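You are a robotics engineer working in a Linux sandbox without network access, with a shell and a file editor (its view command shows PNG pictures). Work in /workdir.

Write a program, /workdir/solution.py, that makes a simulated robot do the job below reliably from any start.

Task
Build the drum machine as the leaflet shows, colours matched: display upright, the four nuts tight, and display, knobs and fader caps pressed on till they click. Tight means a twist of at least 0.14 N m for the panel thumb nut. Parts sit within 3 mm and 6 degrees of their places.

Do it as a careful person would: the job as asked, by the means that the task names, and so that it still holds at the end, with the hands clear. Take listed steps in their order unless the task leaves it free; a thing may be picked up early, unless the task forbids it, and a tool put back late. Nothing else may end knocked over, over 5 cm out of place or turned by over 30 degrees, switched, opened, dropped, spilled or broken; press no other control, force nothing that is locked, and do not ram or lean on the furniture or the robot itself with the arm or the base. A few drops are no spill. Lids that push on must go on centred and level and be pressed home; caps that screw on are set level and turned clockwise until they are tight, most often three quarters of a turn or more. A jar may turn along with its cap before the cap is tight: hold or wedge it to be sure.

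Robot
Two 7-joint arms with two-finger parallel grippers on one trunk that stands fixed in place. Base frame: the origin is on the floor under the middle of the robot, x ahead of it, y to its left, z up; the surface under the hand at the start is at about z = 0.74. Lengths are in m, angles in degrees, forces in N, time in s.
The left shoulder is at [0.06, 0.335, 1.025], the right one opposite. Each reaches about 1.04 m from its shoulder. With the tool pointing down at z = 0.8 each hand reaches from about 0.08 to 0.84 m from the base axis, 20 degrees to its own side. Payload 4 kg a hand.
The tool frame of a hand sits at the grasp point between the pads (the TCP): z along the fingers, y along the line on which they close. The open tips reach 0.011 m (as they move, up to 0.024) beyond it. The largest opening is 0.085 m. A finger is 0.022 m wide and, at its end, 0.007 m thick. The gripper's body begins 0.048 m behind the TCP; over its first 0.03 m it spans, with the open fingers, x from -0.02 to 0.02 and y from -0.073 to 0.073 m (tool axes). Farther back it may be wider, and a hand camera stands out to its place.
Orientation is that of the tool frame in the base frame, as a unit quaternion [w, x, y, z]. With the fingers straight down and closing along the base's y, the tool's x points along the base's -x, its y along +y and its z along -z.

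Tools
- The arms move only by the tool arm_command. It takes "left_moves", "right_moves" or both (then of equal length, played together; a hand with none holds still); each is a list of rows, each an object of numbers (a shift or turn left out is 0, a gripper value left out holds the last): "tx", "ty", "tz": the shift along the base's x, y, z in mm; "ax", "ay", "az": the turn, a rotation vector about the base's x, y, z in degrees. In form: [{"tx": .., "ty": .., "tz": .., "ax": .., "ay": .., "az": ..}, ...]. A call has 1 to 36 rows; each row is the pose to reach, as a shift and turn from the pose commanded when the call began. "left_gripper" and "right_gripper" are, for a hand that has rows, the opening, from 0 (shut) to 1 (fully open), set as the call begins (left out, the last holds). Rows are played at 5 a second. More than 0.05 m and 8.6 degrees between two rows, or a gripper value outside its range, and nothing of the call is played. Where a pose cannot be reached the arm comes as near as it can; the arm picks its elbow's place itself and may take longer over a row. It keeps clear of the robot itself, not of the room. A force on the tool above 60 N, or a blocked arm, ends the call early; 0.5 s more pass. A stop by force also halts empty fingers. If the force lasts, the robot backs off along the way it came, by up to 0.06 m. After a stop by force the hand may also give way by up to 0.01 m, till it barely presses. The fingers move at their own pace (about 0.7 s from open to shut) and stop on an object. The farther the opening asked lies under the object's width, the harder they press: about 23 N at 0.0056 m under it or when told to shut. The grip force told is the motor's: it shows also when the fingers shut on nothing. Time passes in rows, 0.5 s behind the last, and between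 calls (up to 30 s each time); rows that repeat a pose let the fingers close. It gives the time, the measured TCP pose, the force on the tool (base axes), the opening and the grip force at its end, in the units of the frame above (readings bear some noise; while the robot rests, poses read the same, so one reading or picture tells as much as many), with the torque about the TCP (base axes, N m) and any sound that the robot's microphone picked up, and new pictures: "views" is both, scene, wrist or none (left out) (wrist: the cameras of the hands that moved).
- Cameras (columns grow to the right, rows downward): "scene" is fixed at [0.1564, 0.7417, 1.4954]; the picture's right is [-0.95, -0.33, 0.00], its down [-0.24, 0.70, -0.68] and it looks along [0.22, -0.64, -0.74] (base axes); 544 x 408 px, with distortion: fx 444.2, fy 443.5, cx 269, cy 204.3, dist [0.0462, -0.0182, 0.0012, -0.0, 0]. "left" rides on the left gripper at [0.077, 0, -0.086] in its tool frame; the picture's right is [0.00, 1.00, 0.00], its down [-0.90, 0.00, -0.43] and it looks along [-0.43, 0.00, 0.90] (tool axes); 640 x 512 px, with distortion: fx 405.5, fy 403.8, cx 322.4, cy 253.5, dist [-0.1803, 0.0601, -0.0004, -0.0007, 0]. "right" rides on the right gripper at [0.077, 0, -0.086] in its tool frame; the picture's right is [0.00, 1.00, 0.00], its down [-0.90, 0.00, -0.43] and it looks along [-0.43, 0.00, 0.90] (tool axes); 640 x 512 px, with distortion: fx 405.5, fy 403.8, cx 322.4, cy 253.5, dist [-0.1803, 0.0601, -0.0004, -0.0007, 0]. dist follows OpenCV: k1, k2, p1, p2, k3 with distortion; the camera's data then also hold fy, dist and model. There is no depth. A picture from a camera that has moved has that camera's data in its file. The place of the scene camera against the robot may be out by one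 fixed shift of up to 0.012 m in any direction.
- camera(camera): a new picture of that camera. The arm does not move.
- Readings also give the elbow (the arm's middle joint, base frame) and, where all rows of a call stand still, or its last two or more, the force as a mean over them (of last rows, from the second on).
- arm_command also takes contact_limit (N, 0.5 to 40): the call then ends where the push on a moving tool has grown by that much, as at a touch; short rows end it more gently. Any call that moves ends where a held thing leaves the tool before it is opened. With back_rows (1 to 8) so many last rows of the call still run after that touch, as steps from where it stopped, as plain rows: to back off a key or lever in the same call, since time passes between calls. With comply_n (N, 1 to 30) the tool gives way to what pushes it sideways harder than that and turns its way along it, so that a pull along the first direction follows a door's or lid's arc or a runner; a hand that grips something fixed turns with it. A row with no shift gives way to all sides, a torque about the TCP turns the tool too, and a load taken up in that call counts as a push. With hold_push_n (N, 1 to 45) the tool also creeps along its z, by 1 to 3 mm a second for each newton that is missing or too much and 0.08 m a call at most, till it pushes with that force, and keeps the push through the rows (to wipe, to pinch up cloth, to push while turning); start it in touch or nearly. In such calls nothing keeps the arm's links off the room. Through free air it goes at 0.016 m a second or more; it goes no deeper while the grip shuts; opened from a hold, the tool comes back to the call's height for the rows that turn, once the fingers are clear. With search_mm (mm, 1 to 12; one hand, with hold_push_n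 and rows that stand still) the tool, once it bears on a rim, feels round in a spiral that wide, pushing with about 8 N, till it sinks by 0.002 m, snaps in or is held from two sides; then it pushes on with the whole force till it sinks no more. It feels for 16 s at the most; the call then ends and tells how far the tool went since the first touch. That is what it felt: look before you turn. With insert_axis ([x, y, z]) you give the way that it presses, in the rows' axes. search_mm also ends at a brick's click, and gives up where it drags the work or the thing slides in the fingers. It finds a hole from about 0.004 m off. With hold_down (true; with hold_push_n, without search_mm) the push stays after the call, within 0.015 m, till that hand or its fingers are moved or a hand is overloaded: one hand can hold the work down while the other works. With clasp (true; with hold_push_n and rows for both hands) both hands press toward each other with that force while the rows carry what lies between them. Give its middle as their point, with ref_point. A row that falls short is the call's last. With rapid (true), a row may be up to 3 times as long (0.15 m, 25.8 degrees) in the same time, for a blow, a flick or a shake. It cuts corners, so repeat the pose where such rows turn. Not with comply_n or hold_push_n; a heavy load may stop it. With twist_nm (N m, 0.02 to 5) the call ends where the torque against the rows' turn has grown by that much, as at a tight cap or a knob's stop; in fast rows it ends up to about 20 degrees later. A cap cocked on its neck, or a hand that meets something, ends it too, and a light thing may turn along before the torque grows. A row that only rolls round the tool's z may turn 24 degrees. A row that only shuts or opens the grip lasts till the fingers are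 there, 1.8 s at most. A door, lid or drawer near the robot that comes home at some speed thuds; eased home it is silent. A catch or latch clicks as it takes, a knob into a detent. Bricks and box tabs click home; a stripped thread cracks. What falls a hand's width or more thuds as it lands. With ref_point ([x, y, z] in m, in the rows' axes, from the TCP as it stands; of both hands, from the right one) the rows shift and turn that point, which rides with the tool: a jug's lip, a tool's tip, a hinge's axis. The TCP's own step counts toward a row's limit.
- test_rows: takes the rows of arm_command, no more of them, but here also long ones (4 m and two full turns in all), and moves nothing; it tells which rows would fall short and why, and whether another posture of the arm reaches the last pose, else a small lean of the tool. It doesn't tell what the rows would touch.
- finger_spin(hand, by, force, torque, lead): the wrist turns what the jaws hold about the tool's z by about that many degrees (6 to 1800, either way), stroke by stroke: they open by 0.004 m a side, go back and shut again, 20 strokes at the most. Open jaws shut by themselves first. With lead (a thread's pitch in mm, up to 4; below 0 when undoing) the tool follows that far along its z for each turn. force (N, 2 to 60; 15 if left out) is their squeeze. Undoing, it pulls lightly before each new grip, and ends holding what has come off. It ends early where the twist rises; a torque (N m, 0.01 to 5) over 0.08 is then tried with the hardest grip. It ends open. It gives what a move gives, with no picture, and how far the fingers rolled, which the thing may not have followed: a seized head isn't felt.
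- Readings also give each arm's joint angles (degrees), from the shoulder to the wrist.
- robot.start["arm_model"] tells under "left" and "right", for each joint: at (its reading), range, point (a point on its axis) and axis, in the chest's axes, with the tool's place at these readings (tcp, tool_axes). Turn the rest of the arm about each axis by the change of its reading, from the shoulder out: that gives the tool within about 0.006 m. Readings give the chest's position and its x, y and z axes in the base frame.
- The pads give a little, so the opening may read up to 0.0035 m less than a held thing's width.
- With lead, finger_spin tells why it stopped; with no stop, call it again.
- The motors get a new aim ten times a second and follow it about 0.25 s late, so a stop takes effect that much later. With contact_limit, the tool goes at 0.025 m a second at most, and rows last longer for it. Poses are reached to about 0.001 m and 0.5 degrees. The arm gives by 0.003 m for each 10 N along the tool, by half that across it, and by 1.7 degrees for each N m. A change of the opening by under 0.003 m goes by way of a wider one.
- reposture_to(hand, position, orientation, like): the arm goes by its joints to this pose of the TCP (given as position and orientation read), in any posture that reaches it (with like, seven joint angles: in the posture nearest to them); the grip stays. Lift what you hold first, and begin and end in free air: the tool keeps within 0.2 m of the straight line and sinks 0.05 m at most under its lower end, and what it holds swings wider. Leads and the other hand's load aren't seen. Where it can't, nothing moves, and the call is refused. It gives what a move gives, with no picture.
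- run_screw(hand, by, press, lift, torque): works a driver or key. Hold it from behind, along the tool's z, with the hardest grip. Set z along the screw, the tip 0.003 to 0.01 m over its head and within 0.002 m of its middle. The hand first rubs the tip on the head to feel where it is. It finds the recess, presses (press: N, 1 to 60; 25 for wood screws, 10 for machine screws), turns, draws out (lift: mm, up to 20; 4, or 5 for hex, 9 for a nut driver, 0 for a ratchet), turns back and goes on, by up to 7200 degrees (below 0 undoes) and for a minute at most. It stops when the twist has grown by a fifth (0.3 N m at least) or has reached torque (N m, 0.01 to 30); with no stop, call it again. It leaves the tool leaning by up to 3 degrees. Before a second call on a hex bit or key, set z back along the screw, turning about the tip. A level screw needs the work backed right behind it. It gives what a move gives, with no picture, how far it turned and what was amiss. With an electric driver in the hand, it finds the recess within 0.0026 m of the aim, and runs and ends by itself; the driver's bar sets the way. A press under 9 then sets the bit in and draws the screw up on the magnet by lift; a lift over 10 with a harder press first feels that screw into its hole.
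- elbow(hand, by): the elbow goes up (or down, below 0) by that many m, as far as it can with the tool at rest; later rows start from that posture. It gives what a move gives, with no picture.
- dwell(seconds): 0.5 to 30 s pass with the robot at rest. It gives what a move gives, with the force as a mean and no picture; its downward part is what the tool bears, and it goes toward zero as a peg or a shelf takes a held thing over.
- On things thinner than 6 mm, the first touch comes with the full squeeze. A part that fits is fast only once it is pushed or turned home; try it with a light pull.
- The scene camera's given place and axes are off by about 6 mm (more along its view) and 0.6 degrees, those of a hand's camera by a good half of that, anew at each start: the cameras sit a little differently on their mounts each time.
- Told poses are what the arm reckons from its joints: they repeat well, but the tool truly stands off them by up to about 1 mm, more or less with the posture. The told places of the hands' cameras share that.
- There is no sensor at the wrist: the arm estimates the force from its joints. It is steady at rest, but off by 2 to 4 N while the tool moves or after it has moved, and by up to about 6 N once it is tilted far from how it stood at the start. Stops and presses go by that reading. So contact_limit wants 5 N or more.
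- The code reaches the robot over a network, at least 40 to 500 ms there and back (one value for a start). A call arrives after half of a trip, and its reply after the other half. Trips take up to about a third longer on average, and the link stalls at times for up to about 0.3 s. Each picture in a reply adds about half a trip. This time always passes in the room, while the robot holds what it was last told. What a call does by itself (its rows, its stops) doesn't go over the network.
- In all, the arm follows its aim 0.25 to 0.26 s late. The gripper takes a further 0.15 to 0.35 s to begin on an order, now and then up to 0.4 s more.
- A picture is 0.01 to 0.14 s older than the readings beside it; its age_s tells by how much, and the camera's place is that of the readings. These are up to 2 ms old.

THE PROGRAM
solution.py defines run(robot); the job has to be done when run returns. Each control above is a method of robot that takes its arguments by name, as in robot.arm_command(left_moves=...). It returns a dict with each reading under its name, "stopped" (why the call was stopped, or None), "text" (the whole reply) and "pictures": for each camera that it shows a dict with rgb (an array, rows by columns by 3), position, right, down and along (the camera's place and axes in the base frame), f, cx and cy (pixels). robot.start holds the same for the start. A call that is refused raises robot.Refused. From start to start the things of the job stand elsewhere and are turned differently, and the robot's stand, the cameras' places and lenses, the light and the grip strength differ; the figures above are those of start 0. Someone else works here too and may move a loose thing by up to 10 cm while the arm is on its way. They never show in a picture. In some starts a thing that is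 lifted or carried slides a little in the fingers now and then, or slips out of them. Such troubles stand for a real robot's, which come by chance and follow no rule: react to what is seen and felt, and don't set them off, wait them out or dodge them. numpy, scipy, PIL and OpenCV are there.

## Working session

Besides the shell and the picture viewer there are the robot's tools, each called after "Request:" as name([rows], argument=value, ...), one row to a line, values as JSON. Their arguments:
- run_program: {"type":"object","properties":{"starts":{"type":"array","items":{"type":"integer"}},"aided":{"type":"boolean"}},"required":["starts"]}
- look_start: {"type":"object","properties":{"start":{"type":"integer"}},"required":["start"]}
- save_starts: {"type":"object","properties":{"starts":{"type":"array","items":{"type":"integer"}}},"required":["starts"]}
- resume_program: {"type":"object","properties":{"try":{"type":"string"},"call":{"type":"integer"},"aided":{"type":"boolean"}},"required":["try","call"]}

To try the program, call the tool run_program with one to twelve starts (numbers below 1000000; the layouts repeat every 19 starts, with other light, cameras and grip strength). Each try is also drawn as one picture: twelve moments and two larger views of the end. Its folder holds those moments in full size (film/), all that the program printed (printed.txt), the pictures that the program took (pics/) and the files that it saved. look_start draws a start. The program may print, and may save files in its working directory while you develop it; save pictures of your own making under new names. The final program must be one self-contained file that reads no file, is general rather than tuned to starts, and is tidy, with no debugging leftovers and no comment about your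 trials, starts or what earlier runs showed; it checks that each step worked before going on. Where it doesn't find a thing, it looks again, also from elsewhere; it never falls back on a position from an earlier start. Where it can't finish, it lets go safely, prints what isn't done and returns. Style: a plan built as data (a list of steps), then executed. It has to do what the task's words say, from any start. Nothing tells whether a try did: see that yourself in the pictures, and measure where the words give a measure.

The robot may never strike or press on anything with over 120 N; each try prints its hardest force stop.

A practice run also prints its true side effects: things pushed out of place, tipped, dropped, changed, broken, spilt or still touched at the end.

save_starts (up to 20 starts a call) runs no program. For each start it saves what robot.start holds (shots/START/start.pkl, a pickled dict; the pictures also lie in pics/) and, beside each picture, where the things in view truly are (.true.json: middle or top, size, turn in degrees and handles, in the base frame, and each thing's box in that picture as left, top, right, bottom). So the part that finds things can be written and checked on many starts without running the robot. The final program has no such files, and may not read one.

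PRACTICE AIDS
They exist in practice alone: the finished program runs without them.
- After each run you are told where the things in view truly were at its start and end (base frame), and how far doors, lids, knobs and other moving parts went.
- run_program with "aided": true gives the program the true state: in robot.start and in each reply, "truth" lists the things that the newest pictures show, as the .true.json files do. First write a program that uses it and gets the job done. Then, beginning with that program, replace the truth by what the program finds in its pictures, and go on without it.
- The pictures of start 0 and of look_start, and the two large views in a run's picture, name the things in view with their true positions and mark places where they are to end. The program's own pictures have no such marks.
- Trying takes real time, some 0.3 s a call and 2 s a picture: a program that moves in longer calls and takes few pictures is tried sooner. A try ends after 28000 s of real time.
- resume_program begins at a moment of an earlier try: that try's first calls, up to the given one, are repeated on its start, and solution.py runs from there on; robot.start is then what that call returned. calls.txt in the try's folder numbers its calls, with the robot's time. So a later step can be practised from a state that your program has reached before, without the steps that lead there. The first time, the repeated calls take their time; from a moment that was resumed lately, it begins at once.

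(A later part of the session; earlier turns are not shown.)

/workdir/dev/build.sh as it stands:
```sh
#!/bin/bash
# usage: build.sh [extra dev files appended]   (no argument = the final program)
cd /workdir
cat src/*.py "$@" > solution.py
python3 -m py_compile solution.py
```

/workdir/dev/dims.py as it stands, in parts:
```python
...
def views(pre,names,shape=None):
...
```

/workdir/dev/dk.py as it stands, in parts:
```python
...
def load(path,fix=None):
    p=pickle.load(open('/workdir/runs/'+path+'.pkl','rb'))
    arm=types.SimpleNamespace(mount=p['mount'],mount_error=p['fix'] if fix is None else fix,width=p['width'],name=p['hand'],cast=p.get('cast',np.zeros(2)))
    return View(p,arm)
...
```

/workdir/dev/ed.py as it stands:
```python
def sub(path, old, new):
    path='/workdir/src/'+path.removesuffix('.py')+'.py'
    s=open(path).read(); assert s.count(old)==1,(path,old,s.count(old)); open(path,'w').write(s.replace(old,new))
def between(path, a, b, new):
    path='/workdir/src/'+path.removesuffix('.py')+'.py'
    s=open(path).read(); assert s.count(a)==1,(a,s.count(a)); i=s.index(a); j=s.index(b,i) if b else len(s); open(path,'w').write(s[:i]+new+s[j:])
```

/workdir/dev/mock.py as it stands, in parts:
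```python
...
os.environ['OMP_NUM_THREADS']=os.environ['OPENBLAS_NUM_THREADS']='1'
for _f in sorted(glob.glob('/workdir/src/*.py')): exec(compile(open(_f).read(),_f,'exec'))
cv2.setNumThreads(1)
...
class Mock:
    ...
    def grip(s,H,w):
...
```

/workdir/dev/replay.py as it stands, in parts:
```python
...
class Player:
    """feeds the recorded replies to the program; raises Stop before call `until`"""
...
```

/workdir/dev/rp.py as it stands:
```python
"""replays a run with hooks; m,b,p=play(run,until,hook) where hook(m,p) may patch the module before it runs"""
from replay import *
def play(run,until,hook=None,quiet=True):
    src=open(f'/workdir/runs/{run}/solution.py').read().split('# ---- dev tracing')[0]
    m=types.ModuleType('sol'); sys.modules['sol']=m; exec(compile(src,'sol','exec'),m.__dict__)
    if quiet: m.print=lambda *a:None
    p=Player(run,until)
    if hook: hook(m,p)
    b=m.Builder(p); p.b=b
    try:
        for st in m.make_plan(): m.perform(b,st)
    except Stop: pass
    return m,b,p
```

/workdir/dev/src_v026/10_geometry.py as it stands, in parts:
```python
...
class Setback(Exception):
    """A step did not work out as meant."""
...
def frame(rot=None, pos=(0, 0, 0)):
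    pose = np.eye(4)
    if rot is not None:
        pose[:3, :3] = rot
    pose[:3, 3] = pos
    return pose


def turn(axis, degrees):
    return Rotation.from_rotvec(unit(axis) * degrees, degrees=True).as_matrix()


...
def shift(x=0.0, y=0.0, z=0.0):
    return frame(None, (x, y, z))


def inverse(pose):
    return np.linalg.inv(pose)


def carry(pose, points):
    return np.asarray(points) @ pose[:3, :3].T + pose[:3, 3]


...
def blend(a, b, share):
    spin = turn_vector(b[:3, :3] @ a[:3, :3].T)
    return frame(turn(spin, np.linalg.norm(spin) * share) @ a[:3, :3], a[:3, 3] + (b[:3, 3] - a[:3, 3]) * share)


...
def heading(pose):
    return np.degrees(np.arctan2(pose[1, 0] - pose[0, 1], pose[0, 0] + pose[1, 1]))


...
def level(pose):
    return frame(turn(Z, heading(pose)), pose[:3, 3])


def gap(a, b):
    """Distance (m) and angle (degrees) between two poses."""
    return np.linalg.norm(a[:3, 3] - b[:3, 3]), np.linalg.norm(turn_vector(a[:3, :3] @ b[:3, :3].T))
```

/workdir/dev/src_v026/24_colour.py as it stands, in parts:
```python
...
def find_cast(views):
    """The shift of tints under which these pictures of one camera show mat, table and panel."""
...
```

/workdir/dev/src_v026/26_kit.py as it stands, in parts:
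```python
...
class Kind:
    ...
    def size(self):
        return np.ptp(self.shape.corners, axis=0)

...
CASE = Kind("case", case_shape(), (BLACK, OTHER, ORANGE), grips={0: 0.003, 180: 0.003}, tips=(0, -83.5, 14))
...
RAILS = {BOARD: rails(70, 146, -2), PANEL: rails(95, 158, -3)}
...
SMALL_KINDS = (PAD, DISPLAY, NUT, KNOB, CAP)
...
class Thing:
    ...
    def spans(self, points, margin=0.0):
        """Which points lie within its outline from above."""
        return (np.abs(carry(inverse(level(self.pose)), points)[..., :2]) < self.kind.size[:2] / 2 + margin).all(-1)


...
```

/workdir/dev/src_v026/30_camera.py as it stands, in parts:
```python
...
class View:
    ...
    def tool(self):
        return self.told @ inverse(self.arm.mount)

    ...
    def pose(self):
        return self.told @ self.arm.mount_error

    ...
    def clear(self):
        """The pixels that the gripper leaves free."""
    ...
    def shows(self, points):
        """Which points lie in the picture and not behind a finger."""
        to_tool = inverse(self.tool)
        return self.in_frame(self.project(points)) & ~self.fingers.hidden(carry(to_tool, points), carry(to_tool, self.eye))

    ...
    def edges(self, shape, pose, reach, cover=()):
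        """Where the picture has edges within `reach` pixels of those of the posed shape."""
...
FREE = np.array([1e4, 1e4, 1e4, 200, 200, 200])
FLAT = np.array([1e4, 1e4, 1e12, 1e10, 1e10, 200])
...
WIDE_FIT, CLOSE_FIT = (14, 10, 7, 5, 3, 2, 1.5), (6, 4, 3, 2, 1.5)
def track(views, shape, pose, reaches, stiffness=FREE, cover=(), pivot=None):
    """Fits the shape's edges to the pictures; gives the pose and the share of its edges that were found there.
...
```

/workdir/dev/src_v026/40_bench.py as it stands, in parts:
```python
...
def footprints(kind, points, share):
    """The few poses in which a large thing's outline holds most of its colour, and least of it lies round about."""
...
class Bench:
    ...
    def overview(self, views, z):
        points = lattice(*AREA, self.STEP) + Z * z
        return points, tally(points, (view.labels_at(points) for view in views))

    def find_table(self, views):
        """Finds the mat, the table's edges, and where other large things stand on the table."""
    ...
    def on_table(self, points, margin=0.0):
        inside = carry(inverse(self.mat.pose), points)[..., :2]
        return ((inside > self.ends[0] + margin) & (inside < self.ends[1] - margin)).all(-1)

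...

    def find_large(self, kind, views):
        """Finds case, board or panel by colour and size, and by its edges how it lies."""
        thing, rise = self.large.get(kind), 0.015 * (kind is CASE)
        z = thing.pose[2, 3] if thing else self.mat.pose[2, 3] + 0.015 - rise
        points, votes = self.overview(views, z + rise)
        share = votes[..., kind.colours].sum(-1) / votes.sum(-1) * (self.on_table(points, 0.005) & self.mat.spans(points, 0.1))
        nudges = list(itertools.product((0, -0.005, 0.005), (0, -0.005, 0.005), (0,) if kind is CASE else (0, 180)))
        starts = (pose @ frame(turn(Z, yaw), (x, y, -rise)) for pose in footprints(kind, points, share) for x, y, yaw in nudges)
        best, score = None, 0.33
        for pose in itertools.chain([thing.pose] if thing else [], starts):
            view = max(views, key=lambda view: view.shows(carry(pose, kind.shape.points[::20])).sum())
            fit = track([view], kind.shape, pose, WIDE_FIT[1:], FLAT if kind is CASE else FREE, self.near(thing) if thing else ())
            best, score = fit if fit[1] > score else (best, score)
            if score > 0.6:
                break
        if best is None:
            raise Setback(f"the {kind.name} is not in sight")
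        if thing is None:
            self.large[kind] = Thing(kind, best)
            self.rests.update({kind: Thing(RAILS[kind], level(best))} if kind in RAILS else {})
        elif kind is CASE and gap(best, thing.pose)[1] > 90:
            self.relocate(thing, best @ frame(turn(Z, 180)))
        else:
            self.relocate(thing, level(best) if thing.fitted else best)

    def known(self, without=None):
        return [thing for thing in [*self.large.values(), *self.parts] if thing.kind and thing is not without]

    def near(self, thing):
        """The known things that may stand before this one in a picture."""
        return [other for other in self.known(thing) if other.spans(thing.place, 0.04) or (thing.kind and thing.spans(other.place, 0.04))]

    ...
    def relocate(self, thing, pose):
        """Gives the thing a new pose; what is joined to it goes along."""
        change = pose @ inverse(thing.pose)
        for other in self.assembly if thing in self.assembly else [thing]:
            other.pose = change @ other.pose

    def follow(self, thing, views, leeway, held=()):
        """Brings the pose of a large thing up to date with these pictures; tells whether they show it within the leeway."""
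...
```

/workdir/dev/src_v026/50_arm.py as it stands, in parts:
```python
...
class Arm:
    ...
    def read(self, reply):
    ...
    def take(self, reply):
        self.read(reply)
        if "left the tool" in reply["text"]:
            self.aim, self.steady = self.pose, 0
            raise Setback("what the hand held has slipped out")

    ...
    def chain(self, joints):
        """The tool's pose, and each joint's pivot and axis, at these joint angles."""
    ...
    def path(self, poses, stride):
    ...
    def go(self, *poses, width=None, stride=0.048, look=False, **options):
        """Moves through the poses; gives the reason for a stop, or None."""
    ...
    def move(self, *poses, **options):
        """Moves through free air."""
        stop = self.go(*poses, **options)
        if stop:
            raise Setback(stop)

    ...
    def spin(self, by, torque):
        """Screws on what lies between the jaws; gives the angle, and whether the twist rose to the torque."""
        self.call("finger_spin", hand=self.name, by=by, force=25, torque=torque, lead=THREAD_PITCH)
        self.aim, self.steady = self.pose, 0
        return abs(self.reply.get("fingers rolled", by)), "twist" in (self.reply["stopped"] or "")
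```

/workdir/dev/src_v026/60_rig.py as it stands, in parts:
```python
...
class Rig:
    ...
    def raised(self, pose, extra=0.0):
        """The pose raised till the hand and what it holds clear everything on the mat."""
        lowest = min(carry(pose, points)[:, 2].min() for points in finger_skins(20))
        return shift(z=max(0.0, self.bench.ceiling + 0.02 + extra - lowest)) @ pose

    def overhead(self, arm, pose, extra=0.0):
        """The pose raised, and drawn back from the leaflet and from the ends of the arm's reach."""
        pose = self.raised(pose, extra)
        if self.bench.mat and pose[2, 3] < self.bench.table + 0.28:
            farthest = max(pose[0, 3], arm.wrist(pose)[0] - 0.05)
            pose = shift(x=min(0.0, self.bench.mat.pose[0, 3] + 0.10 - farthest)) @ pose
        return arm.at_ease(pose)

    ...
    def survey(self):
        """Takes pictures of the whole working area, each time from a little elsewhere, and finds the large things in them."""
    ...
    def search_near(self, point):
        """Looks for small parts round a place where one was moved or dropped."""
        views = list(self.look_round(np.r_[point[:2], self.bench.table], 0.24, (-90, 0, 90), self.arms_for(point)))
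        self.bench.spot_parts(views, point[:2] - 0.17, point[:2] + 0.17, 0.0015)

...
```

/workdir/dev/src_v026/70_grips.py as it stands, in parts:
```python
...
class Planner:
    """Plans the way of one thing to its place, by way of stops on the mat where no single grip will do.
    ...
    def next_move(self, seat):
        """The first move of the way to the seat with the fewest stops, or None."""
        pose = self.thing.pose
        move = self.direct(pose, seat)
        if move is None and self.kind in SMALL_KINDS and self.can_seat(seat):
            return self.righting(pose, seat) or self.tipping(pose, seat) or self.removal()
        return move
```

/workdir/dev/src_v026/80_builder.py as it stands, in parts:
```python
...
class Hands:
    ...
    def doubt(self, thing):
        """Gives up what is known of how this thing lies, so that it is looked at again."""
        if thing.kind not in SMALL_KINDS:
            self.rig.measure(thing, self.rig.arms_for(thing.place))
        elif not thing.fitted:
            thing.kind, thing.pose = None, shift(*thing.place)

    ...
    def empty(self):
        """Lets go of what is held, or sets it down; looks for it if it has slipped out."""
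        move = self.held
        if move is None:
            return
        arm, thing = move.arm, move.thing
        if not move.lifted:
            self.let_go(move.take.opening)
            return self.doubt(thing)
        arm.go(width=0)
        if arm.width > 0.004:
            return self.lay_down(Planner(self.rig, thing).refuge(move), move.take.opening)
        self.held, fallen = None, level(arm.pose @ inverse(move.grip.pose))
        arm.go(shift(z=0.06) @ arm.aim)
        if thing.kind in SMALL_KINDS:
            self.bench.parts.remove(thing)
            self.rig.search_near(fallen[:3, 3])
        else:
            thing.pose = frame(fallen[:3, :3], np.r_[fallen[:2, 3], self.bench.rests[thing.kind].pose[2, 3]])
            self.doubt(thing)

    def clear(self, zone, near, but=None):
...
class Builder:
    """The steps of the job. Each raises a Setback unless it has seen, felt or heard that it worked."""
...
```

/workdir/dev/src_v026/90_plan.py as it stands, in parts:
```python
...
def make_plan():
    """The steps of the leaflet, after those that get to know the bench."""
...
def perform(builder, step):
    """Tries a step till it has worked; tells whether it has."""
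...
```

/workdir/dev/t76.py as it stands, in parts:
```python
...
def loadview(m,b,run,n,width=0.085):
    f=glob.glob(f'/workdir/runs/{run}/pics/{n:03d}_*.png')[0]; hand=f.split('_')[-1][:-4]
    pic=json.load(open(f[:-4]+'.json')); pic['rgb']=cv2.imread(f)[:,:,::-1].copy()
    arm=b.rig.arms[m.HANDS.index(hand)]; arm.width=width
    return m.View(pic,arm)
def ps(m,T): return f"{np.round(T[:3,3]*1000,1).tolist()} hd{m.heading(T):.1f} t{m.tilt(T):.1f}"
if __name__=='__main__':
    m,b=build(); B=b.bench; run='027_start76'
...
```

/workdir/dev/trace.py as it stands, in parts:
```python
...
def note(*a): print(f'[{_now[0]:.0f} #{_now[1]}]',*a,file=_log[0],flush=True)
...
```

```bash
cd /workdir/dev; cat ed.py; cat dk.py | head -30; cat >> t76.py <<'E'
    case=B.large[m.CASE]; pan.pose=p
    for ns in ((235,237,238),(269,270,271),(284,285,286),(287,288,290),(219,220,221),(393,394,395)):
        vs=[loadview(m,b,run,n) for n in ns]
        q,s=m.track(vs,m.CASE.shape,case.pose,m.WIDE_FIT,m.LEVEL,B.near(case)); print('case',ns,ps(m,q),round(s,2))
    mv=m.Planner(b.rig,pan).next_move(case.pose@m.shift(z=.029)); print(mv and (mv.arm.name,mv.cost))
E
python3 t76.py | tail -8
```

```text
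def sub(path, old, new):
    path='/workdir/src/'+path.removesuffix('.py')+'.py'
    s=open(path).read(); assert s.count(old)==1,(path,old,s.count(old)); open(path,'w').write(s.replace(old,new))
def between(path, a, b, new):
    path='/workdir/src/'+path.removesuffix('.py')+'.py'
    s=open(path).read(); assert s.count(a)==1,(a,s.count(a)); i=s.index(a); j=s.index(b,i) if b else len(s); open(path,'w').write(s[:i]+new+s[j:])
import glob,pickle,types,sys
for _f in sorted(glob.glob('/workdir/src/[0-8]*.py')): exec(open(_f).read())
def load(path,fix=None):
    p=pickle.load(open('/workdir/runs/'+path+'.pkl','rb'))
    arm=types.SimpleNamespace(mount=p['mount'],mount_error=p['fix'] if fix is None else fix,width=p['width'],name=p['hand'],cast=p.get('cast',np.zeros(2)))
    return View(p,arm)
def ps(T): return f"{np.round(T[:3,3]*1000,2)} hd {heading(T):.2f} tilt {tilt(T):.2f}"
def draw(v,items,sc=2,box=None,gamma=1):
    im=cv2.resize((255*(v.rgb[:,:,::-1]/255.)**gamma).astype(np.uint8),None,fx=sc,fy=sc,interpolation=cv2.INTER_CUBIC)
    for shape,pose in items:
        idx,_=shape.visible(carry(inverse(pose),v.eye)); P=carry(pose,shape.points[idx])
        if not len(P): continue
        for u in v.project(P[v.shows(P)]):
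            cv2.circle(im,(int(round((u[0]+.5)*sc-.5)),int(round((u[1]+.5)*sc-.5))),0 if sc<4 else 1,(255,0,255),-1)
    if box is not None:
        im=cv2.copyMakeBorder(im,200*sc,200*sc,200*sc,200*sc,0); im=im[(box[1]+200)*sc:(box[3]+200)*sc,(box[0]+200)*sc:(box[2]+200)*sc]
    return im
def around(v,p,r): u=np.clip(v.project(np.array(p)),0,[640,512]).astype(int); return (u[0]-r,u[1]-r,u[0]+r,u[1]+r)
def grid(ims,cols,path='/workdir/view/a.png'):
    H=max(i.shape[0] for i in ims);W=max(i.shape[1] for i in ims)
    ims=[np.pad(i,((0,H-i.shape[0]),(0,W-i.shape[1]),(0,0))) for i in ims]
    while len(ims)%cols: ims.append(np.zeros_like(ims[0]))
    cv2.imwrite(path,np.vstack([np.hstack(ims[i:i+cols]) for i in range(0,len(ims),cols)]))
def fitdims(views,build,P,T,freepose=(),reaches=(3,2,1.5,1.5,1.2),cover=()):
    P=dict(P); keys=list(P)
    for reach in reaches:
        sh=build(**P); obs=[v.edges(sh,T,reach,cover) for v in views]; w=np.concatenate([o.weight for o in obs])
        from scipy.spatial import cKDTree
        idx=[cKDTree(sh.points).query(o.points)[1] if len(o.points) else np.zeros(0,int) for o in obs]
        def res(x):
[533.4, 5.9, 792.1] hd-90.4 t0.7 0.8781614500738955
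case (235, 237, 238) [531.3, 41.7, 747.7] hd-90.3 t0.0 0.79
case (269, 270, 271) [531.5, 41.4, 747.9] hd-90.2 t0.0 0.81
case (284, 285, 286) [531.6, 41.7, 748.1] hd-90.2 t0.0 0.77
case (287, 288, 290) [531.6, 41.7, 748.0] hd-90.2 t0.0 0.77
case (219, 220, 221) [531.1, 41.7, 748.0] hd-90.3 t0.0 0.74
case (393, 394, 395) [531.6, 20.1, 761.0] hd-90.2 t0.0 0.59
('right', np.float64(0.26979330577069593))
```

Request:
save_starts(starts=[87])

```text
shots/87: start.pkl, pics/000_scene.true.json, pics/000_right.true.json, pics/000_left.true.json
```

```bash
cd /workdir/dev; cat > t87.py <<'E'
from t76 import *
import time
def fresh(start):
    src=''.join(open(f).read() for f in sorted(glob.glob('/workdir/src/*.py')))
    m=types.ModuleType('sol'); sys.modules['sol']=m; exec(compile(src,'sol','exec'),m.__dict__)
    st=pickle.load(open(start,'rb'))
    return m,m.Builder(types.SimpleNamespace(start=st))
if __name__=='__main__':
    m,b=fresh('/workdir/shots/87/start.pkl'); run='027_start87'
    ns=sorted(int(os.path.basename(f).split('_')[0]) for f in glob.glob(f'/workdir/runs/{run}/pics/*.png'))[3:]
    print(ns[:18])
    for part in (ns[:8],ns[8:16]):
        vs=[loadview(m,b,run,n) for n in part]
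        for arm in b.rig.arms: arm.cast=m.find_cast([v for v in vs if v.arm is arm]); print(arm.name,arm.cast)
        B=b.bench=m.Bench(); B.find_table(vs)
        tr=m.track; log=[]
        def spy(views,shape,pose,*a,**k):
            r=tr(views,shape,pose,*a,**k); log.append((pose,r,vs.index(views[0]))); return r
        m.track=spy
        for kind in (m.BOARD,m.PANEL,m.CASE):
            log.clear()
            try: B.find_large(kind,vs); print(kind.name,ps(m,B.large[kind].pose),len(log),max(r[1] for _,r,_ in log))
            except m.Setback as e:
                print(e)
                for p,r,i in log: print('  ',ps(m,p),'->',ps(m,r[0]),round(r[1],2),i)
        m.track=tr
E
python3 t87.py
```

```text
[4, 6, 7, 9, 13, 15, 16, 18, 19, 21, 22, 24, 27, 28, 30, 31, 35, 37]
left [8.67361738e-18 4.00000000e-02]
right [0.02 0.02]
board [516.7, 283.1, 755.6] hd-88.9 t0.6 1 0.6397020520884115
panel [521.0, -303.7, 765.3] hd-89.3 t0.1 1 0.9097322663963792
the case is not in sight
   [499.0, -9.0, 748.7] hd-90.0 t0.0 -> [503.8, -9.0, 748.7] hd-89.8 t0.0 0.3 0
   [494.0, -9.0, 748.7] hd-90.0 t0.0 -> [497.1, -9.6, 748.7] hd-89.5 t0.0 0.25 0
   [504.0, -9.0, 748.7] hd-90.0 t0.0 -> [503.8, -9.2, 748.7] hd-89.8 t0.0 0.3 0
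   [499.0, -4.0, 748.7] hd-90.0 t0.0 -> [504.0, -1.8, 748.7] hd-89.7 t0.0 0.27 0
   [494.0, -4.0, 748.7] hd-90.0 t0.0 -> [499.3, -2.9, 748.7] hd-90.6 t0.0 0.22 0
   [504.0, -4.0, 748.7] hd-90.0 t0.0 -> [504.5, -5.5, 748.7] hd-89.3 t0.0 0.28 0
   [499.0, -14.0, 748.7] hd-90.0 t0.0 -> [504.1, -9.8, 748.7] hd-89.5 t0.0 0.29 0
   [494.0, -14.0, 748.7] hd-90.0 t0.0 -> [499.7, -9.9, 748.7] hd-89.1 t0.0 0.25 0
   [504.0, -14.0, 748.7] hd-90.0 t0.0 -> [504.4, -9.8, 748.7] hd-89.4 t0.0 0.29 0
   [499.0, -69.0, 748.7] hd-90.0 t0.0 -> [502.5, -69.8, 748.7] hd-91.2 t0.0 0.1 0
   [494.0, -69.0, 748.7] hd-90.0 t0.0 -> [498.0, -69.9, 748.7] hd-90.8 t0.0 0.09 0
   [504.0, -69.0, 748.7] hd-90.0 t0.0 -> [506.1, -70.3, 748.7] hd-89.2 t0.0 0.12 0
   [499.0, -64.0, 748.7] hd-90.0 t0.0 -> [501.5, -63.0, 748.7] hd-91.9 t0.0 0.1 0
   [494.0, -64.0, 748.7] hd-90.0 t0.0 -> [500.0, -62.6, 748.7] hd-92.3 t0.0 0.1 0
   [504.0, -64.0, 748.7] hd-90.0 t0.0 -> [505.8, -61.4, 748.7] hd-89.4 t0.0 0.12 0
   [499.0, -74.0, 748.7] hd-90.0 t0.0 -> [501.5, -69.8, 748.7] hd-91.8 t0.0 0.11 0
   [494.0, -74.0, 748.7] hd-90.0 t0.0 -> [498.2, -71.0, 748.7] hd-90.9 t0.0 0.08 0
   [504.0, -74.0, 748.7] hd-90.0 t0.0 -> [506.2, -70.4, 748.7] hd-89.2 t0.0 0.12 0
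   [499.0, 51.0, 748.7] hd-90.0 t0.0 -> [499.1, 53.0, 748.7] hd-89.4 t0.0 0.2 4
   [494.0, 51.0, 748.7] hd-90.0 t0.0 -> [499.0, 53.1, 748.7] hd-89.3 t0.0 0.2 4
   [504.0, 51.0, 748.7] hd-90.0 t0.0 -> [499.3, 52.9, 748.7] hd-89.6 t0.0 0.19 4
   [499.0, 56.0, 748.7] hd-90.0 t0.0 -> [499.0, 53.1, 748.7] hd-89.3 t0.0 0.2 4
   [494.0, 56.0, 748.7] hd-90.0 t0.0 -> [499.0, 53.1, 748.7] hd-89.3 t0.0 0.21 4
   [504.0, 56.0, 748.7] hd-90.0 t0.0 -> [499.2, 53.0, 748.7] hd-89.5 t0.0 0.2 4
   [499.0, 46.0, 748.7] hd-90.0 t0.0 -> [499.2, 44.2, 748.7] hd-89.4 t0.0 0.19 4
   [494.0, 46.0, 748.7] hd-90.0 t0.0 -> [499.1, 45.4, 748.7] hd-89.3 t0.0 0.18 4
   [504.0, 46.0, 748.7] hd-90.0 t0.0 -> [500.1, 43.9, 748.7] hd-90.1 t0.0 0.17 4
left [8.67361738e-18 4.00000000e-02]
right [0.02 0.02]
board [516.6, 282.9, 755.7] hd-89.0 t0.5 1 0.6500114479498683
panel [521.0, -303.6, 765.3] hd-89.3 t0.2 1 0.9046907607102012
case [505.6, -6.6, 748.7] hd-88.9 t0.0 27 0.3767307633845035
```

```bash
cd /workdir/dev; cat > e1.py <<'E'
from ed import *
between('40_bench','    def find_large(self, kind, views):','    def known(self',
'''    def guesses(self, kind, views, heights):
        """Poses at these heights in which a large thing may lie, going by its colour and size."""
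        rise = 0.015 * (kind is CASE)
        nudges = list(itertools.product((0, -0.005, 0.005), (0, -0.005, 0.005), (0,) if kind is CASE else (0, 180)))
        for z in heights:
            points, votes = self.overview(views, z + rise)
            share = votes[..., kind.colours].sum(-1) / votes.sum(-1) * (self.on_table(points, 0.005) & self.mat.spans(points, 0.1))
            yield from (pose @ frame(turn(Z, yaw), (x, y, -rise)) for pose in footprints(kind, points, share) for x, y, yaw in nudges)

    def find_large(self, kind, views):
        """Finds case, board or panel by its edges. A loose board or panel may lie on its rails or on top of the machine."""
        thing, ground = self.large.get(kind), self.mat.pose[2, 3]
        if thing in self.assembly:
            heights, stiffness, cover = [thing.pose[2, 3]], FLAT if kind is CASE else FREE, self.near(thing)
        else:
            heights, stiffness, cover = [ground] if kind is CASE else ground + np.array([0.015, 0.03, 0.045]), FREE, ()
        best, score = None, 0.33
        for pose in itertools.chain([thing.pose] if thing else [], self.guesses(kind, views, heights)):
            view = max(views, key=lambda view: view.shows(carry(pose, kind.shape.points[::20])).sum())
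            fit = track([view], kind.shape, pose, WIDE_FIT[1:], stiffness, cover)
            best, score = fit if fit[1] > score else (best, score)
            if score > 0.6:
                break
        if best is None:
            raise Setback(f"the {kind.name} is not in sight")
        if thing is None and kind is CASE:
            self.large[kind] = Thing(kind, shift(z=ground - best[2, 3]) @ level(best))
        elif thing is None:
            self.large[kind], self.rests[kind] = Thing(kind, best), Thing(RAILS[kind], level(best))
        elif kind is CASE and gap(best, thing.pose)[1] > 90:
            self.relocate(thing, best @ frame(turn(Z, 180)))
        else:
            self.relocate(thing, level(best) if thing.fitted else best)

''')
sub('80_builder','''        self.held, fallen = None, level(arm.pose @ inverse(move.grip.pose))
        arm.go(shift(z=0.06) @ arm.aim)
        if thing.kind in SMALL_KINDS:
            self.bench.parts.remove(thing)
            self.rig.search_near(fallen[:3, 3])
        else:
            thing.pose = frame(fallen[:3, :3], np.r_[fallen[:2, 3], self.bench.rests[thing.kind].pose[2, 3]])
            self.doubt(thing)
''','''        self.held, fallen = None, arm.pose @ inverse(move.grip.pose)
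        arm.go(shift(z=0.06) @ arm.aim)
        if thing.kind in SMALL_KINDS:
            self.bench.parts.remove(thing)
            self.rig.search_near(fallen[:3, 3])
        else:
            self.rig.survey()
            self.doubt(thing)
''')
E
python3 e1.py
cat > t_surv.py <<'E'
from t87 import *
import re
runs=sorted(r.split('/')[-1] for pat in sys.argv[1:] for r in glob.glob(f'/workdir/runs/{pat}_*'))
for run in runs:
    m,b=fresh('/workdir/shots/87/start.pkl')
    ns=sorted(int(os.path.basename(f).split('_')[0]) for f in glob.glob(f'/workdir/runs/{run}/pics/*.png'))[3:]
    vs=[loadview(m,b,run,n) for n in ns[:8]]
    for arm in b.rig.arms: arm.cast=m.find_cast([v for v in vs if v.arm is arm])
    B=b.bench=m.Bench(); B.find_table(vs)
    tr=m.track; log=[]
    def spy(views,shape,pose,*a,**k):
        r=tr(views,shape,pose,*a,**k); log.append(r); return r
    m.track=spy; out=[]
    for kind in (m.BOARD,m.PANEL,m.CASE):
        log.clear()
        try:
            B.find_large(kind,vs); P=B.large[kind].pose
            wrong=max([s for p,s in log if m.gap(p,P)[0]>0.02],default=0)
            out.append(f"{kind.name} {np.round(P[:3,3]*1e3).astype(int).tolist()} {m.heading(P):.0f} n{len(log)} s{max(s for _,s in log):.2f} w{wrong:.2f}")
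        except m.Setback as e: out.append(str(e))
    print(run,' | '.join(out),flush=True)
E
(python3 t_surv.py 027 026 > /tmp/s1.txt &  python3 t_surv.py 023 022 021 > /tmp/s2.txt; wait); cat /tmp/s1.txt /tmp/s2.txt
```

```text
026_start57 board [549, 329, 758] -91 n1 s0.80 w0.00 | panel [556, -254, 773] -91 n1 s0.92 w0.00 | case [542, 36, 749] -90 n6 s0.72 w0.37
026_start58 board [503, 226, 767] -90 n1 s0.83 w0.00 | panel [497, -353, 763] -90 n1 s0.90 w0.00 | case [484, -64, 749] -90 n1 s0.72 w0.00
026_start60 board [606, 279, 772] -90 n1 s0.72 w0.00 | panel [601, -297, 758] -90 n1 s0.94 w0.00 | case [625, 4, 749] -95 n1 s0.63 w0.00
026_start63 board [500, 280, 765] -90 n1 s0.80 w0.00 | panel [497, -304, 766] -90 n1 s0.96 w0.00 | case [480, -9, 749] -90 n1 s0.69 w0.00
026_start65 board [605, 434, 766] -90 n1 s0.77 w0.00 | panel [594, -151, 766] -90 n1 s0.95 w0.00 | case [596, 130, 749] -92 n4 s0.76 w0.00
026_start66 board [631, 434, 770] -90 n1 s0.76 w0.00 | panel [625, -150, 767] -90 n1 s0.94 w0.00 | case [610, 144, 749] -90 n1 s0.76 w0.00
026_start67 board [699, 284, 768] -90 n1 s0.76 w0.00 | panel [696, -299, 765] -90 n1 s0.96 w0.00 | case [678, -5, 749] -90 n1 s0.71 w0.00
026_start69 board [653, 448, 768] -89 n1 s0.82 w0.00 | panel [666, -128, 761] -89 n1 s0.96 w0.00 | case [640, 157, 749] -89 n1 s0.73 w0.00
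026_start71 board [552, 384, 763] -90 n1 s0.82 w0.00 | panel [547, -198, 763] -90 n1 s0.88 w0.00 | case [532, 93, 749] -90 n4 s0.74 w0.00
026_start73 board [558, 283, 759] -90 n1 s0.83 w0.00 | panel [550, -297, 758] -91 n1 s0.96 w0.00 | case [538, -7, 749] -90 n1 s0.78 w0.00
026_start74 board [546, 383, 760] -90 n1 s0.78 w0.00 | panel [548, -194, 754] -90 n1 s0.88 w0.00 | case [526, 93, 749] -90 n4 s0.69 w0.00
026_start75 board [657, 327, 761] -90 n1 s0.86 w0.00 | panel [649, -250, 758] -90 n1 s0.96 w0.00 | case [638, 37, 749] -90 n1 s0.80 w0.00
027_start76 board [551, 334, 761] -90 n1 s0.81 w0.00 | panel [551, -251, 765] -90 n1 s0.90 w0.00 | case [534, 38, 749] -89 n27 s0.56 w0.35
027_start77 board [500, 233, 765] -90 n1 s0.80 w0.00 | panel [499, -354, 766] -90 n1 s0.92 w0.00 | case [480, -57, 749] -90 n1 s0.70 w0.00
027_start78 board [612, 392, 764] -89 n1 s0.79 w0.00 | panel [621, -194, 765] -90 n1 s0.95 w0.00 | case [595, 99, 749] -89 n1 s0.61 w0.00
027_start80 board [550, 435, 763] -90 n1 s0.80 w0.00 | panel [547, -153, 764] -90 n1 s0.90 w0.00 | case [530, 145, 749] -90 n4 s0.76 w0.00
027_start81 board [550, 382, 768] -89 n1 s0.79 w0.00 | panel [549, -197, 767] -90 n1 s0.86 w0.00 | case [531, 93, 749] -89 n4 s0.73 w0.00
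027_start82 board [500, 285, 770] -90 n1 s0.80 w0.00 | panel [502, -297, 766] -90 n1 s0.92 w0.00 | case [481, -5, 749] -90 n1 s0.77 w0.00
027_start83 board [549, 436, 760] -90 n1 s0.76 w0.00 | panel [551, -149, 770] -90 n1 s0.97 w0.00 | case [529, 146, 749] -90 n4 s0.68 w0.00
027_start86 board [697, 283, 759] -90 n1 s0.82 w0.00 | panel [694, -298, 769] -90 n1 s0.94 w0.00 | case [677, -7, 749] -90 n4 s0.78 w0.00
027_start87 board [517, 283, 756] -89 n1 s0.64 w0.00 | panel [521, -304, 765] -89 n1 s0.91 w0.00 | case [502, -6, 749] -89 n27 s0.48 w0.24
027_start88 board [658, 445, 768] -89 n1 s0.79 w0.00 | panel [667, -137, 764] -89 n1 s0.96 w0.00 | case [644, 154, 749] -89 n1 s0.67 w0.00
027_start89 board [600, 276, 759] -90 n1 s0.75 w0.00 | panel [599, -300, 763] -90 n1 s0.96 w0.00 | case [580, -13, 749] -90 n1 s0.62 w0.00
027_start91 board [554, 380, 761] -90 n1 s0.70 w0.00 | panel [544, -199, 763] -90 n1 s0.97 w0.00 | case [528, 92, 749] -90 n5 s0.71 w0.00
021_start22 board [602, 279, 764] -90 n1 s0.83 w0.00 | panel [597, -301, 757] -90 n1 s0.86 w0.00 | case [621, 2, 749] -95 n1 s0.79 w0.00
021_start27 board [601, 431, 764] -90 n1 s0.77 w0.00 | panel [596, -153, 765] -90 n1 s0.98 w0.00 | case [592, 126, 749] -91 n1 s0.70 w0.00
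021_start34 board [550, 378, 760] -90 n1 s0.68 w0.00 | panel [544, -200, 763] -90 n1 s0.91 w0.00 | case [527, 91, 749] -90 n27 s0.59 w0.25
021_start36 board [553, 378, 760] -90 n1 s0.81 w0.00 | panel [544, -198, 759] -90 n1 s0.95 w0.00 | case [527, 93, 749] -90 n4 s0.68 w0.00
022_start39 board [504, 234, 772] -90 n1 s0.80 w0.00 | panel [494, -347, 769] -90 n1 s0.97 w0.00 | case [481, -58, 749] -91 n27 s0.58 w0.40
022_start40 board [613, 386, 767] -90 n1 s0.83 w0.00 | panel [613, -188, 762] -90 n1 s0.90 w0.00 | case [596, 95, 749] -90 n1 s0.74 w0.00
022_start42 board [550, 429, 762] -90 n1 s0.78 w0.00 | panel [548, -151, 769] -90 n1 s0.78 w0.00 | case [530, 138, 749] -90 n1 s0.73 w0.00
022_start43 board [553, 383, 769] -90 n1 s0.82 w0.00 | panel [548, -200, 770] -90 n1 s0.98 w0.00 | case [532, 91, 749] -90 n1 s0.69 w0.00
022_start44 board [499, 280, 761] -90 n1 s0.83 w0.00 | panel [497, -298, 764] -90 n1 s0.91 w0.00 | case [480, -11, 749] -90 n1 s0.79 w0.00
022_start45 board [552, 429, 766] -90 n1 s0.74 w0.00 | panel [547, -147, 767] -90 n1 s0.95 w0.00 | case [532, 140, 749] -90 n1 s0.67 w0.00
023_start38 board [548, 332, 769] -90 n1 s0.80 w0.00 | panel [547, -252, 765] -90 n1 s0.95 w0.00 | case [531, 38, 749] -90 n7 s0.64 w0.00
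023_start41 board [600, 279, 760] -89 n1 s0.85 w0.00 | panel [599, -301, 770] -90 n1 s0.95 w0.00 | case [623, 2, 749] -94 n1 s0.80 w0.00
023_start46 board [598, 431, 769] -90 n1 s0.67 w0.00 | panel [600, -151, 766] -90 n1 s0.91 w0.00 | case [589, 128, 749] -91 n5 s0.64 w0.00
023_start47 board [633, 437, 764] -90 n1 s0.78 w0.00 | panel [624, -152, 761] -90 n1 s0.95 w0.00 | case [612, 147, 749] -90 n1 s0.78 w0.00
023_start48 board [703, 277, 769] -90 n1 s0.86 w0.00 | panel [697, -298, 767] -90 n1 s0.97 w0.00 | case [682, -12, 749] -90 n1 s0.82 w0.00
023_start49 board [517, 276, 754] -89 n1 s0.79 w0.00 | panel [523, -302, 761] -89 n1 s0.94 w0.00 | case [501, -14, 749] -89 n1 s0.74 w0.00
023_start50 board [654, 445, 772] -89 n1 s0.82 w0.00 | panel [669, -133, 764] -89 n1 s0.98 w0.00 | case [640, 153, 749] -89 n1 s0.67 w0.00
023_start51 board [601, 278, 756] -90 n1 s0.70 w0.00 | panel [598, -295, 765] -90 n1 s0.97 w0.00 | case [581, -12, 749] -90 n1 s0.61 w0.00
023_start52 board [554, 378, 763] -90 n1 s0.83 w0.00 | panel [547, -199, 766] -90 n1 s0.93 w0.00 | case [534, 88, 749] -90 n4 s0.76 w0.00
023_start54 board [570, 283, 762] -91 n1 s0.82 w0.00 | panel [562, -296, 763] -90 n1 s0.95 w0.00 | case [548, -7, 749] -91 n1 s0.77 w0.00
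023_start55 board [551, 379, 759] -90 n1 s0.83 w0.00 | panel [548, -200, 763] -90 n1 s0.96 w0.00 | case [531, 89, 749] -90 n4 s0.83 w0.00
023_start56 board [657, 329, 772] -90 n1 s0.66 w0.00 | panel [655, -252, 761] -90 n1 s0.96 w0.00 | case [636, 41, 749] -90 n27 s0.56 w0.24
```

```bash
cd /workdir/dev; cat > t76b.py <<'E'
from t76 import *
def newsrc():
    src=''.join(open(f).read() for f in sorted(glob.glob('/workdir/src/*.py')))
    m=types.ModuleType('sol'); sys.modules['sol']=m; exec(compile(src,'sol','exec'),m.__dict__); return m
def state_from(run,steps):
    m=newsrc(); p=Player(run,10**6); b=m.Builder(p)
    for st in m.make_plan()[:steps]: assert m.perform(b,st)
    print('replayed to call',p.n)
    return m,b
if __name__=='__main__':
    m,b=state_from('028_start76',13); B=b.bench; run='027_start76'; pan=B.large[m.PANEL]; home=pan.pose.copy()
    ns=sorted(int(os.path.basename(f).split('_')[0]) for f in glob.glob(f'/workdir/runs/{run}/pics/*.png'))
    for a,z in ((192,202),(224,233),(272,282),(291,299),(321,331),(341,352),(360,371),(379,390)):
        vs=[loadview(m,b,run,n) for n in ns if a<=n<=z]; vs=[v for v in vs if v.tool[2,3]>1]
        pan.pose=home.copy(); tr=m.track; log=[]
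        def spy(views,shape,pose,*a,**k):
            r=tr(views,shape,pose,*a,**k); log.append(r); return r
        m.track=spy; B.find_large(m.PANEL,vs); m.track=tr
        print(a,len(vs),ps(m,pan.pose),len(log),round(max(s for _,s in log),2), 'wrong',round(max([s for p,s in log if m.gap(p,pan.pose)[0]>0.02],default=0),2))
        print('   follow',B.follow(pan,[loadview(m,b,run,n) for n in ((204,205,207) if a==192 else (219,220,221))],0.04),ps(m,pan.pose))
E
python3 t76b.py; sed -n 165,190p ../runs/027_start76/calls.txt
```

```text
fit the rear yellow pad: the pad is not where it was
replayed to call 153
192 8 [547.5, -220.2, 763.9] hd-90.8 t0.5 2 0.89 wrong 0.43
   follow True [546.7, -221.6, 763.1] hd-90.9 t0.2
224 8 [534.8, 4.6, 792.3] hd-89.9 t0.6 14 0.89 wrong 0.38
   follow True [532.9, 6.1, 792.1] hd-90.4 t0.7
272 8 [534.9, 5.0, 790.9] hd-90.0 t3.8 14 0.72 wrong 0.42
   follow True [532.9, 6.1, 792.1] hd-90.4 t0.7
291 8 [534.7, 4.8, 792.4] hd-89.9 t0.7 4 0.92 wrong 0.35
   follow True [532.9, 6.1, 792.1] hd-90.4 t0.7
321 8 [534.8, 4.5, 792.6] hd-89.9 t0.6 14 0.88 wrong 0.37
   follow True [532.9, 6.1, 792.1] hd-90.4 t0.7
341 8 [534.8, 4.8, 790.8] hd-90.0 t3.7 14 0.72 wrong 0.42
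   follow True [532.9, 6.1, 792.1] hd-90.4 t0.7
360 8 [534.5, 4.5, 792.2] hd-89.9 t0.7 4 0.91 wrong 0.35
   follow True [532.9, 6.1, 792.1] hd-90.4 t0.7
379 8 [534.9, 4.7, 792.3] hd-89.9 t0.6 14 0.88 wrong 0.37
   follow True [532.9, 6.1, 792.1] hd-90.4 t0.7
165 503.0 s arm_command
166 507.4 s arm_command
167 509.6 s arm_command
168 512.8 s arm_command
169 516.6 s arm_command
170 519.8 s arm_command
171 523.0 s arm_command
172 527.8 s arm_command
173 530.7 s arm_command
174 531.9 s arm_command
175 532.8 s arm_command
176 535.2 s arm_command
177 536.0 s arm_command
178 537.0 s arm_command
179 541.5 s arm_command
180 544.0 s arm_command
181 547.2 s arm_command
182 548.6 s arm_command
183 554.1 s reposture_to
184 555.9 s arm_command
185 559.1 s arm_command
186 562.7 s arm_command
187 565.9 s arm_command
188 569.9 s arm_command
189 574.2 s arm_command
190 577.4 s arm_command
```

```bash
cd /workdir/dev; cat > dropper.py <<'E'


# ---- dev: lets go of board and panel on the way, to practise the recovery
_aim_at,_left,_make_plan=Builder.aim_at,{},make_plan
def _dropping(self,seat,move,spin):
    if seat.kind in RAILS:
        first=(0.15,0.25,0.2)[int(self.bench.mat.pose[0,3]*1000/50+.5)%3]
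        todo=_left.setdefault(seat.kind,list(np.arange(first,1.0,0.2)))
        if todo:
            s=todo.pop(0); rig,arm=self.rig,move.arm
            a,b=self.bench.rests[seat.kind].pose@move.grip.pose,seat.pose(self.bench)@spin@move.grip.pose
            at=rig.overhead(arm,blend(a,b,s))
            arm.move(rig.raised(arm.aim),at,at,at)
            note('DEV DROP',seat.kind.name,round(s,2),ps(at@inverse(move.grip.pose)))
            try: arm.go(at,at,at,width=move.take.opening)
            except Setback: pass
            raise Setback('dev drop')
    return _aim_at(self,seat,move,spin)
Builder.aim_at=_dropping
def make_plan(): return _make_plan()[:14]
E
cd ..; dev/build.sh dev/trace.py dev/dropper.py
```

```text
(no output)
```

Request:
run_program(starts=[76,86,77])

```text
start 76: the program ran to its end; ended at 1221 s after 380 calls; force stops 0; side effects: none; picture: runs/030_start76/film.png
truly, at the start (base frame, m): drum machine case middle [0.53, 0.04, 0.769], turned -90.0 degrees; drum circuit board middle [0.55, 0.33, 0.776], turned -90.0 degrees; red drum pad middle [0.305, 0.448, 0.757], turned 159.0 degrees; orange drum pad middle [0.427, 0.221, 0.759], turned -16.0 degrees; yellow drum pad middle [0.431, 0.428, 0.759], turned 123.0 degrees; red drum pad middle [0.396, 0.153, 0.759], turned -38.0 degrees; orange drum pad middle [0.358, 0.288, 0.759], turned 57.0 degrees; yellow drum pad middle [0.303, 0.034, 0.756], turned -179.0 degrees; drum machine panel middle [0.547, -0.25, 0.777], turned -90.0 degrees; tempo display middle [0.322, 0.084, 0.758], turned -174.0 degrees; panel thumb nut middle [0.41, 0.053, 0.755], turned -147.0 degrees; panel thumb nut middle [0.657, 0.084, 0.749], turned -89.0 degrees; panel thumb nut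 middle [0.416, -0.091, 0.755], turned -123.0 degrees; panel thumb nut middle [0.281, -0.159, 0.746], turned 68.0 degrees; red encoder knob middle [0.343, -0.055, 0.758], turned 15.0 degrees; yellow encoder knob middle [0.395, -0.158, 0.758], turned 6.0 degrees
truly, at the end (base frame, m): drum machine case middle [0.53, 0.04, 0.769], turned -90.0 degrees; drum circuit board middle [0.53, 0.04, 0.776], turned -90.0 degrees; red drum pad middle [0.481, 0.112, 0.774], turned -180.0 degrees; orange drum pad middle [0.525, 0.068, 0.774], turned 0.0 degrees; yellow drum pad middle [0.524, 0.024, 0.774], turned 90.0 degrees; red drum pad middle [0.525, 0.112, 0.774], turned 0.0 degrees; orange drum pad middle [0.48, 0.068, 0.774], turned 0.0 degrees; yellow drum pad middle [0.48, 0.024, 0.774], turned 89.0 degrees; drum machine panel middle [0.53, 0.041, 0.791], turned -90.0 degrees; tempo display middle [0.576, -0.029, 0.772], turned -90.0 degrees; panel thumb nut middle [0.41, 0.053, 0.755], turned -147.0 degrees; panel thumb nut middle [0.657, 0.084, 0.749], turned -89.0 degrees; panel thumb nut middle [0.416, -0.091, 0.755], turned -123.0 degrees; panel thumb nut middle [0.281, -0.159, 0.746], turned 68.0 degrees; red encoder knob middle [0.343, -0.055, 0.758], turned 15.0 degrees; yellow encoder knob middle [0.395, -0.158, 0.758], turned 6.0 degrees
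fit the board: dev drop
fit the board: dev drop
fit the board: dev drop
fit the board: dev drop
fit the panel: dev drop
fit the panel: dev drop
fit the panel: dev drop
fit the panel: dev drop
fit the panel: what the hand held has slipped out
The drum machine is built.
time 1221.4

start 86: the program ran to its end; ended at 645 s after 174 calls; force stops 0; side effects: none; picture: runs/030_start86/film.png
truly, at the start (base frame, m): drum machine case middle [0.68, -0.01, 0.769], turned -90.0 degrees; drum circuit board middle [0.7, 0.28, 0.776], turned -90.0 degrees; red drum pad middle [0.522, 0.179, 0.759], turned 115.0 degrees; orange drum pad middle [0.533, 0.115, 0.759], turned 111.0 degrees; yellow drum pad middle [0.452, 0.342, 0.756], turned -164.0 degrees; red drum pad middle [0.578, 0.356, 0.759], turned -4.0 degrees; orange drum pad middle [0.475, 0.275, 0.759], turned 91.0 degrees; yellow drum pad middle [0.479, 0.07, 0.759], turned -96.0 degrees; drum machine panel middle [0.697, -0.3, 0.777], turned -90.0 degrees; tempo display middle [0.453, 0.177, 0.754], turned 168.0 degrees; panel thumb nut middle [0.793, 0.059, 0.755], turned -114.0 degrees; panel thumb nut middle [0.804, 0.014, 0.749], turned -112.0 degrees; panel thumb nut middle [0.444, -0.229, 0.746], turned 175.0 degrees; panel thumb nut middle [0.47, 0.02, 0.755], turned -115.0 degrees; red encoder knob middle [0.472, -0.352, 0.758], turned 59.0 degrees; yellow encoder knob middle [0.521, -0.15, 0.758], turned 50.0 degrees
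truly, at the end (base frame, m): drum machine case middle [0.641, -0.007, 0.769], turned -90.0 degrees; drum circuit board middle [0.65, 0.034, 0.799], turned -90.0 degrees; red drum pad middle [0.522, 0.179, 0.759], turned 115.0 degrees; orange drum pad middle [0.54, 0.247, 0.759], turned 120.0 degrees; yellow drum pad middle [0.451, 0.342, 0.756], turned -164.0 degrees; red drum pad middle [0.578, 0.356, 0.759], turned -4.0 degrees; orange drum pad middle [0.475, 0.275, 0.759], turned 92.0 degrees; yellow drum pad middle [0.479, 0.07, 0.759], turned -96.0 degrees; drum machine panel middle [0.697, -0.3, 0.777], turned -90.0 degrees; panel thumb nut middle [0.793, 0.059, 0.755], turned -114.0 degrees; panel thumb nut middle [0.804, 0.014, 0.749], turned -112.0 degrees; panel thumb nut middle [0.444, -0.229, 0.746], turned 175.0 degrees; panel thumb nut middle [0.47, 0.02, 0.755], turned -115.0 degrees; red encoder knob middle [0.472, -0.352, 0.758], turned 59.0 degrees; green encoder knob middle [0.425, -0.342, 0.749], turned 170.0 degrees; fader cap middle [0.485, -0.265, 0.756], turned 70.0 degrees
make the case ready: the case is still too far away
fit the board: dev drop
fit the board: dev drop
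fit the board: dev drop
fit the board: dev drop
fit the board: the case cannot be gripped
fit the board: the case cannot be gripped
fit the board: the case cannot be gripped
fit the board: the case cannot be gripped
fit the board: the case cannot be gripped
fit the board: the case cannot be gripped
FAILED STEP fit the board
Not done: fit the board; fit the rear red pad; fit the rear orange pad; fit the rear yellow pad; fit the front red pad; fit the front orange pad; fit the front yellow pad; fit the display; fit the panel
time 644.5

start 77: the program ran to its end; ended at 1367 s after 422 calls; force stops 0; side effects: none; picture: runs/030_start77/film.png
truly, at the start (base frame, m): drum machine case middle [0.48, -0.06, 0.769], turned -90.0 degrees; drum circuit board middle [0.5, 0.23, 0.776], turned -90.0 degrees; red drum pad middle [0.283, 0.348, 0.759], turned 1.0 degrees; orange drum pad middle [0.354, 0.024, 0.759], turned 155.0 degrees; yellow drum pad middle [0.276, -0.072, 0.759], turned 139.0 degrees; red drum pad middle [0.24, -0.009, 0.75], turned 74.0 degrees; orange drum pad middle [0.307, 0.205, 0.759], turned 157.0 degrees; yellow drum pad middle [0.255, 0.042, 0.756], turned -159.0 degrees; drum machine panel middle [0.497, -0.35, 0.777], turned -90.0 degrees; tempo display middle [0.245, 0.097, 0.751], turned 91.0 degrees; panel thumb nut middle [0.377, 0.15, 0.755], turned -21.0 degrees; panel thumb nut middle [0.339, -0.116, 0.755], turned -42.0 degrees; panel thumb nut middle [0.255, 0.188, 0.748], turned 16.0 degrees; panel thumb nut middle [0.608, -0.081, 0.749], turned 93.0 degrees; red encoder knob middle [0.229, -0.247, 0.749], turned -49.0 degrees; yellow encoder knob middle [0.378, -0.471, 0.758], turned -174.0 degrees
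truly, at the end (base frame, m): drum machine case middle [0.48, -0.06, 0.769], turned -90.0 degrees; drum circuit board middle [0.48, -0.059, 0.776], turned -90.0 degrees; red drum pad middle [0.43, 0.012, 0.774], turned 0.0 degrees; orange drum pad middle [0.474, -0.031, 0.774], turned -180.0 degrees; yellow drum pad middle [0.43, -0.076, 0.774], turned -180.0 degrees; red drum pad middle [0.474, 0.012, 0.774], turned 0.0 degrees; orange drum pad middle [0.43, -0.031, 0.774], turned 90.0 degrees; yellow drum pad middle [0.474, -0.076, 0.774], turned 90.0 degrees; drum machine panel middle [0.48, -0.06, 0.791], turned -90.0 degrees; panel thumb nut middle [0.377, 0.15, 0.755], turned -21.0 degrees; panel thumb nut middle [0.339, -0.116, 0.755], turned -42.0 degrees; panel thumb nut middle [0.255, 0.188, 0.748], turned 16.0 degrees; red encoder knob middle [0.229, -0.247, 0.749], turned -49.0 degrees; yellow encoder knob middle [0.378, -0.471, 0.758], turned -174.0 degrees; green encoder knob middle [0.359, -0.266, 0.758], turned 139.0 degrees; blue encoder knob middle [0.296, -0.125, 0.758], turned 98.0 degrees
fit the board: dev drop
fit the board: dev drop
fit the board: dev drop
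fit the board: dev drop
fit the board: dev drop
fit the display: what the hand held has slipped out
fit the panel: dev drop
fit the panel: dev drop
fit the panel: dev drop
fit the panel: dev drop
fit the panel: dev drop
The drum machine is built.
time 1366.5
```

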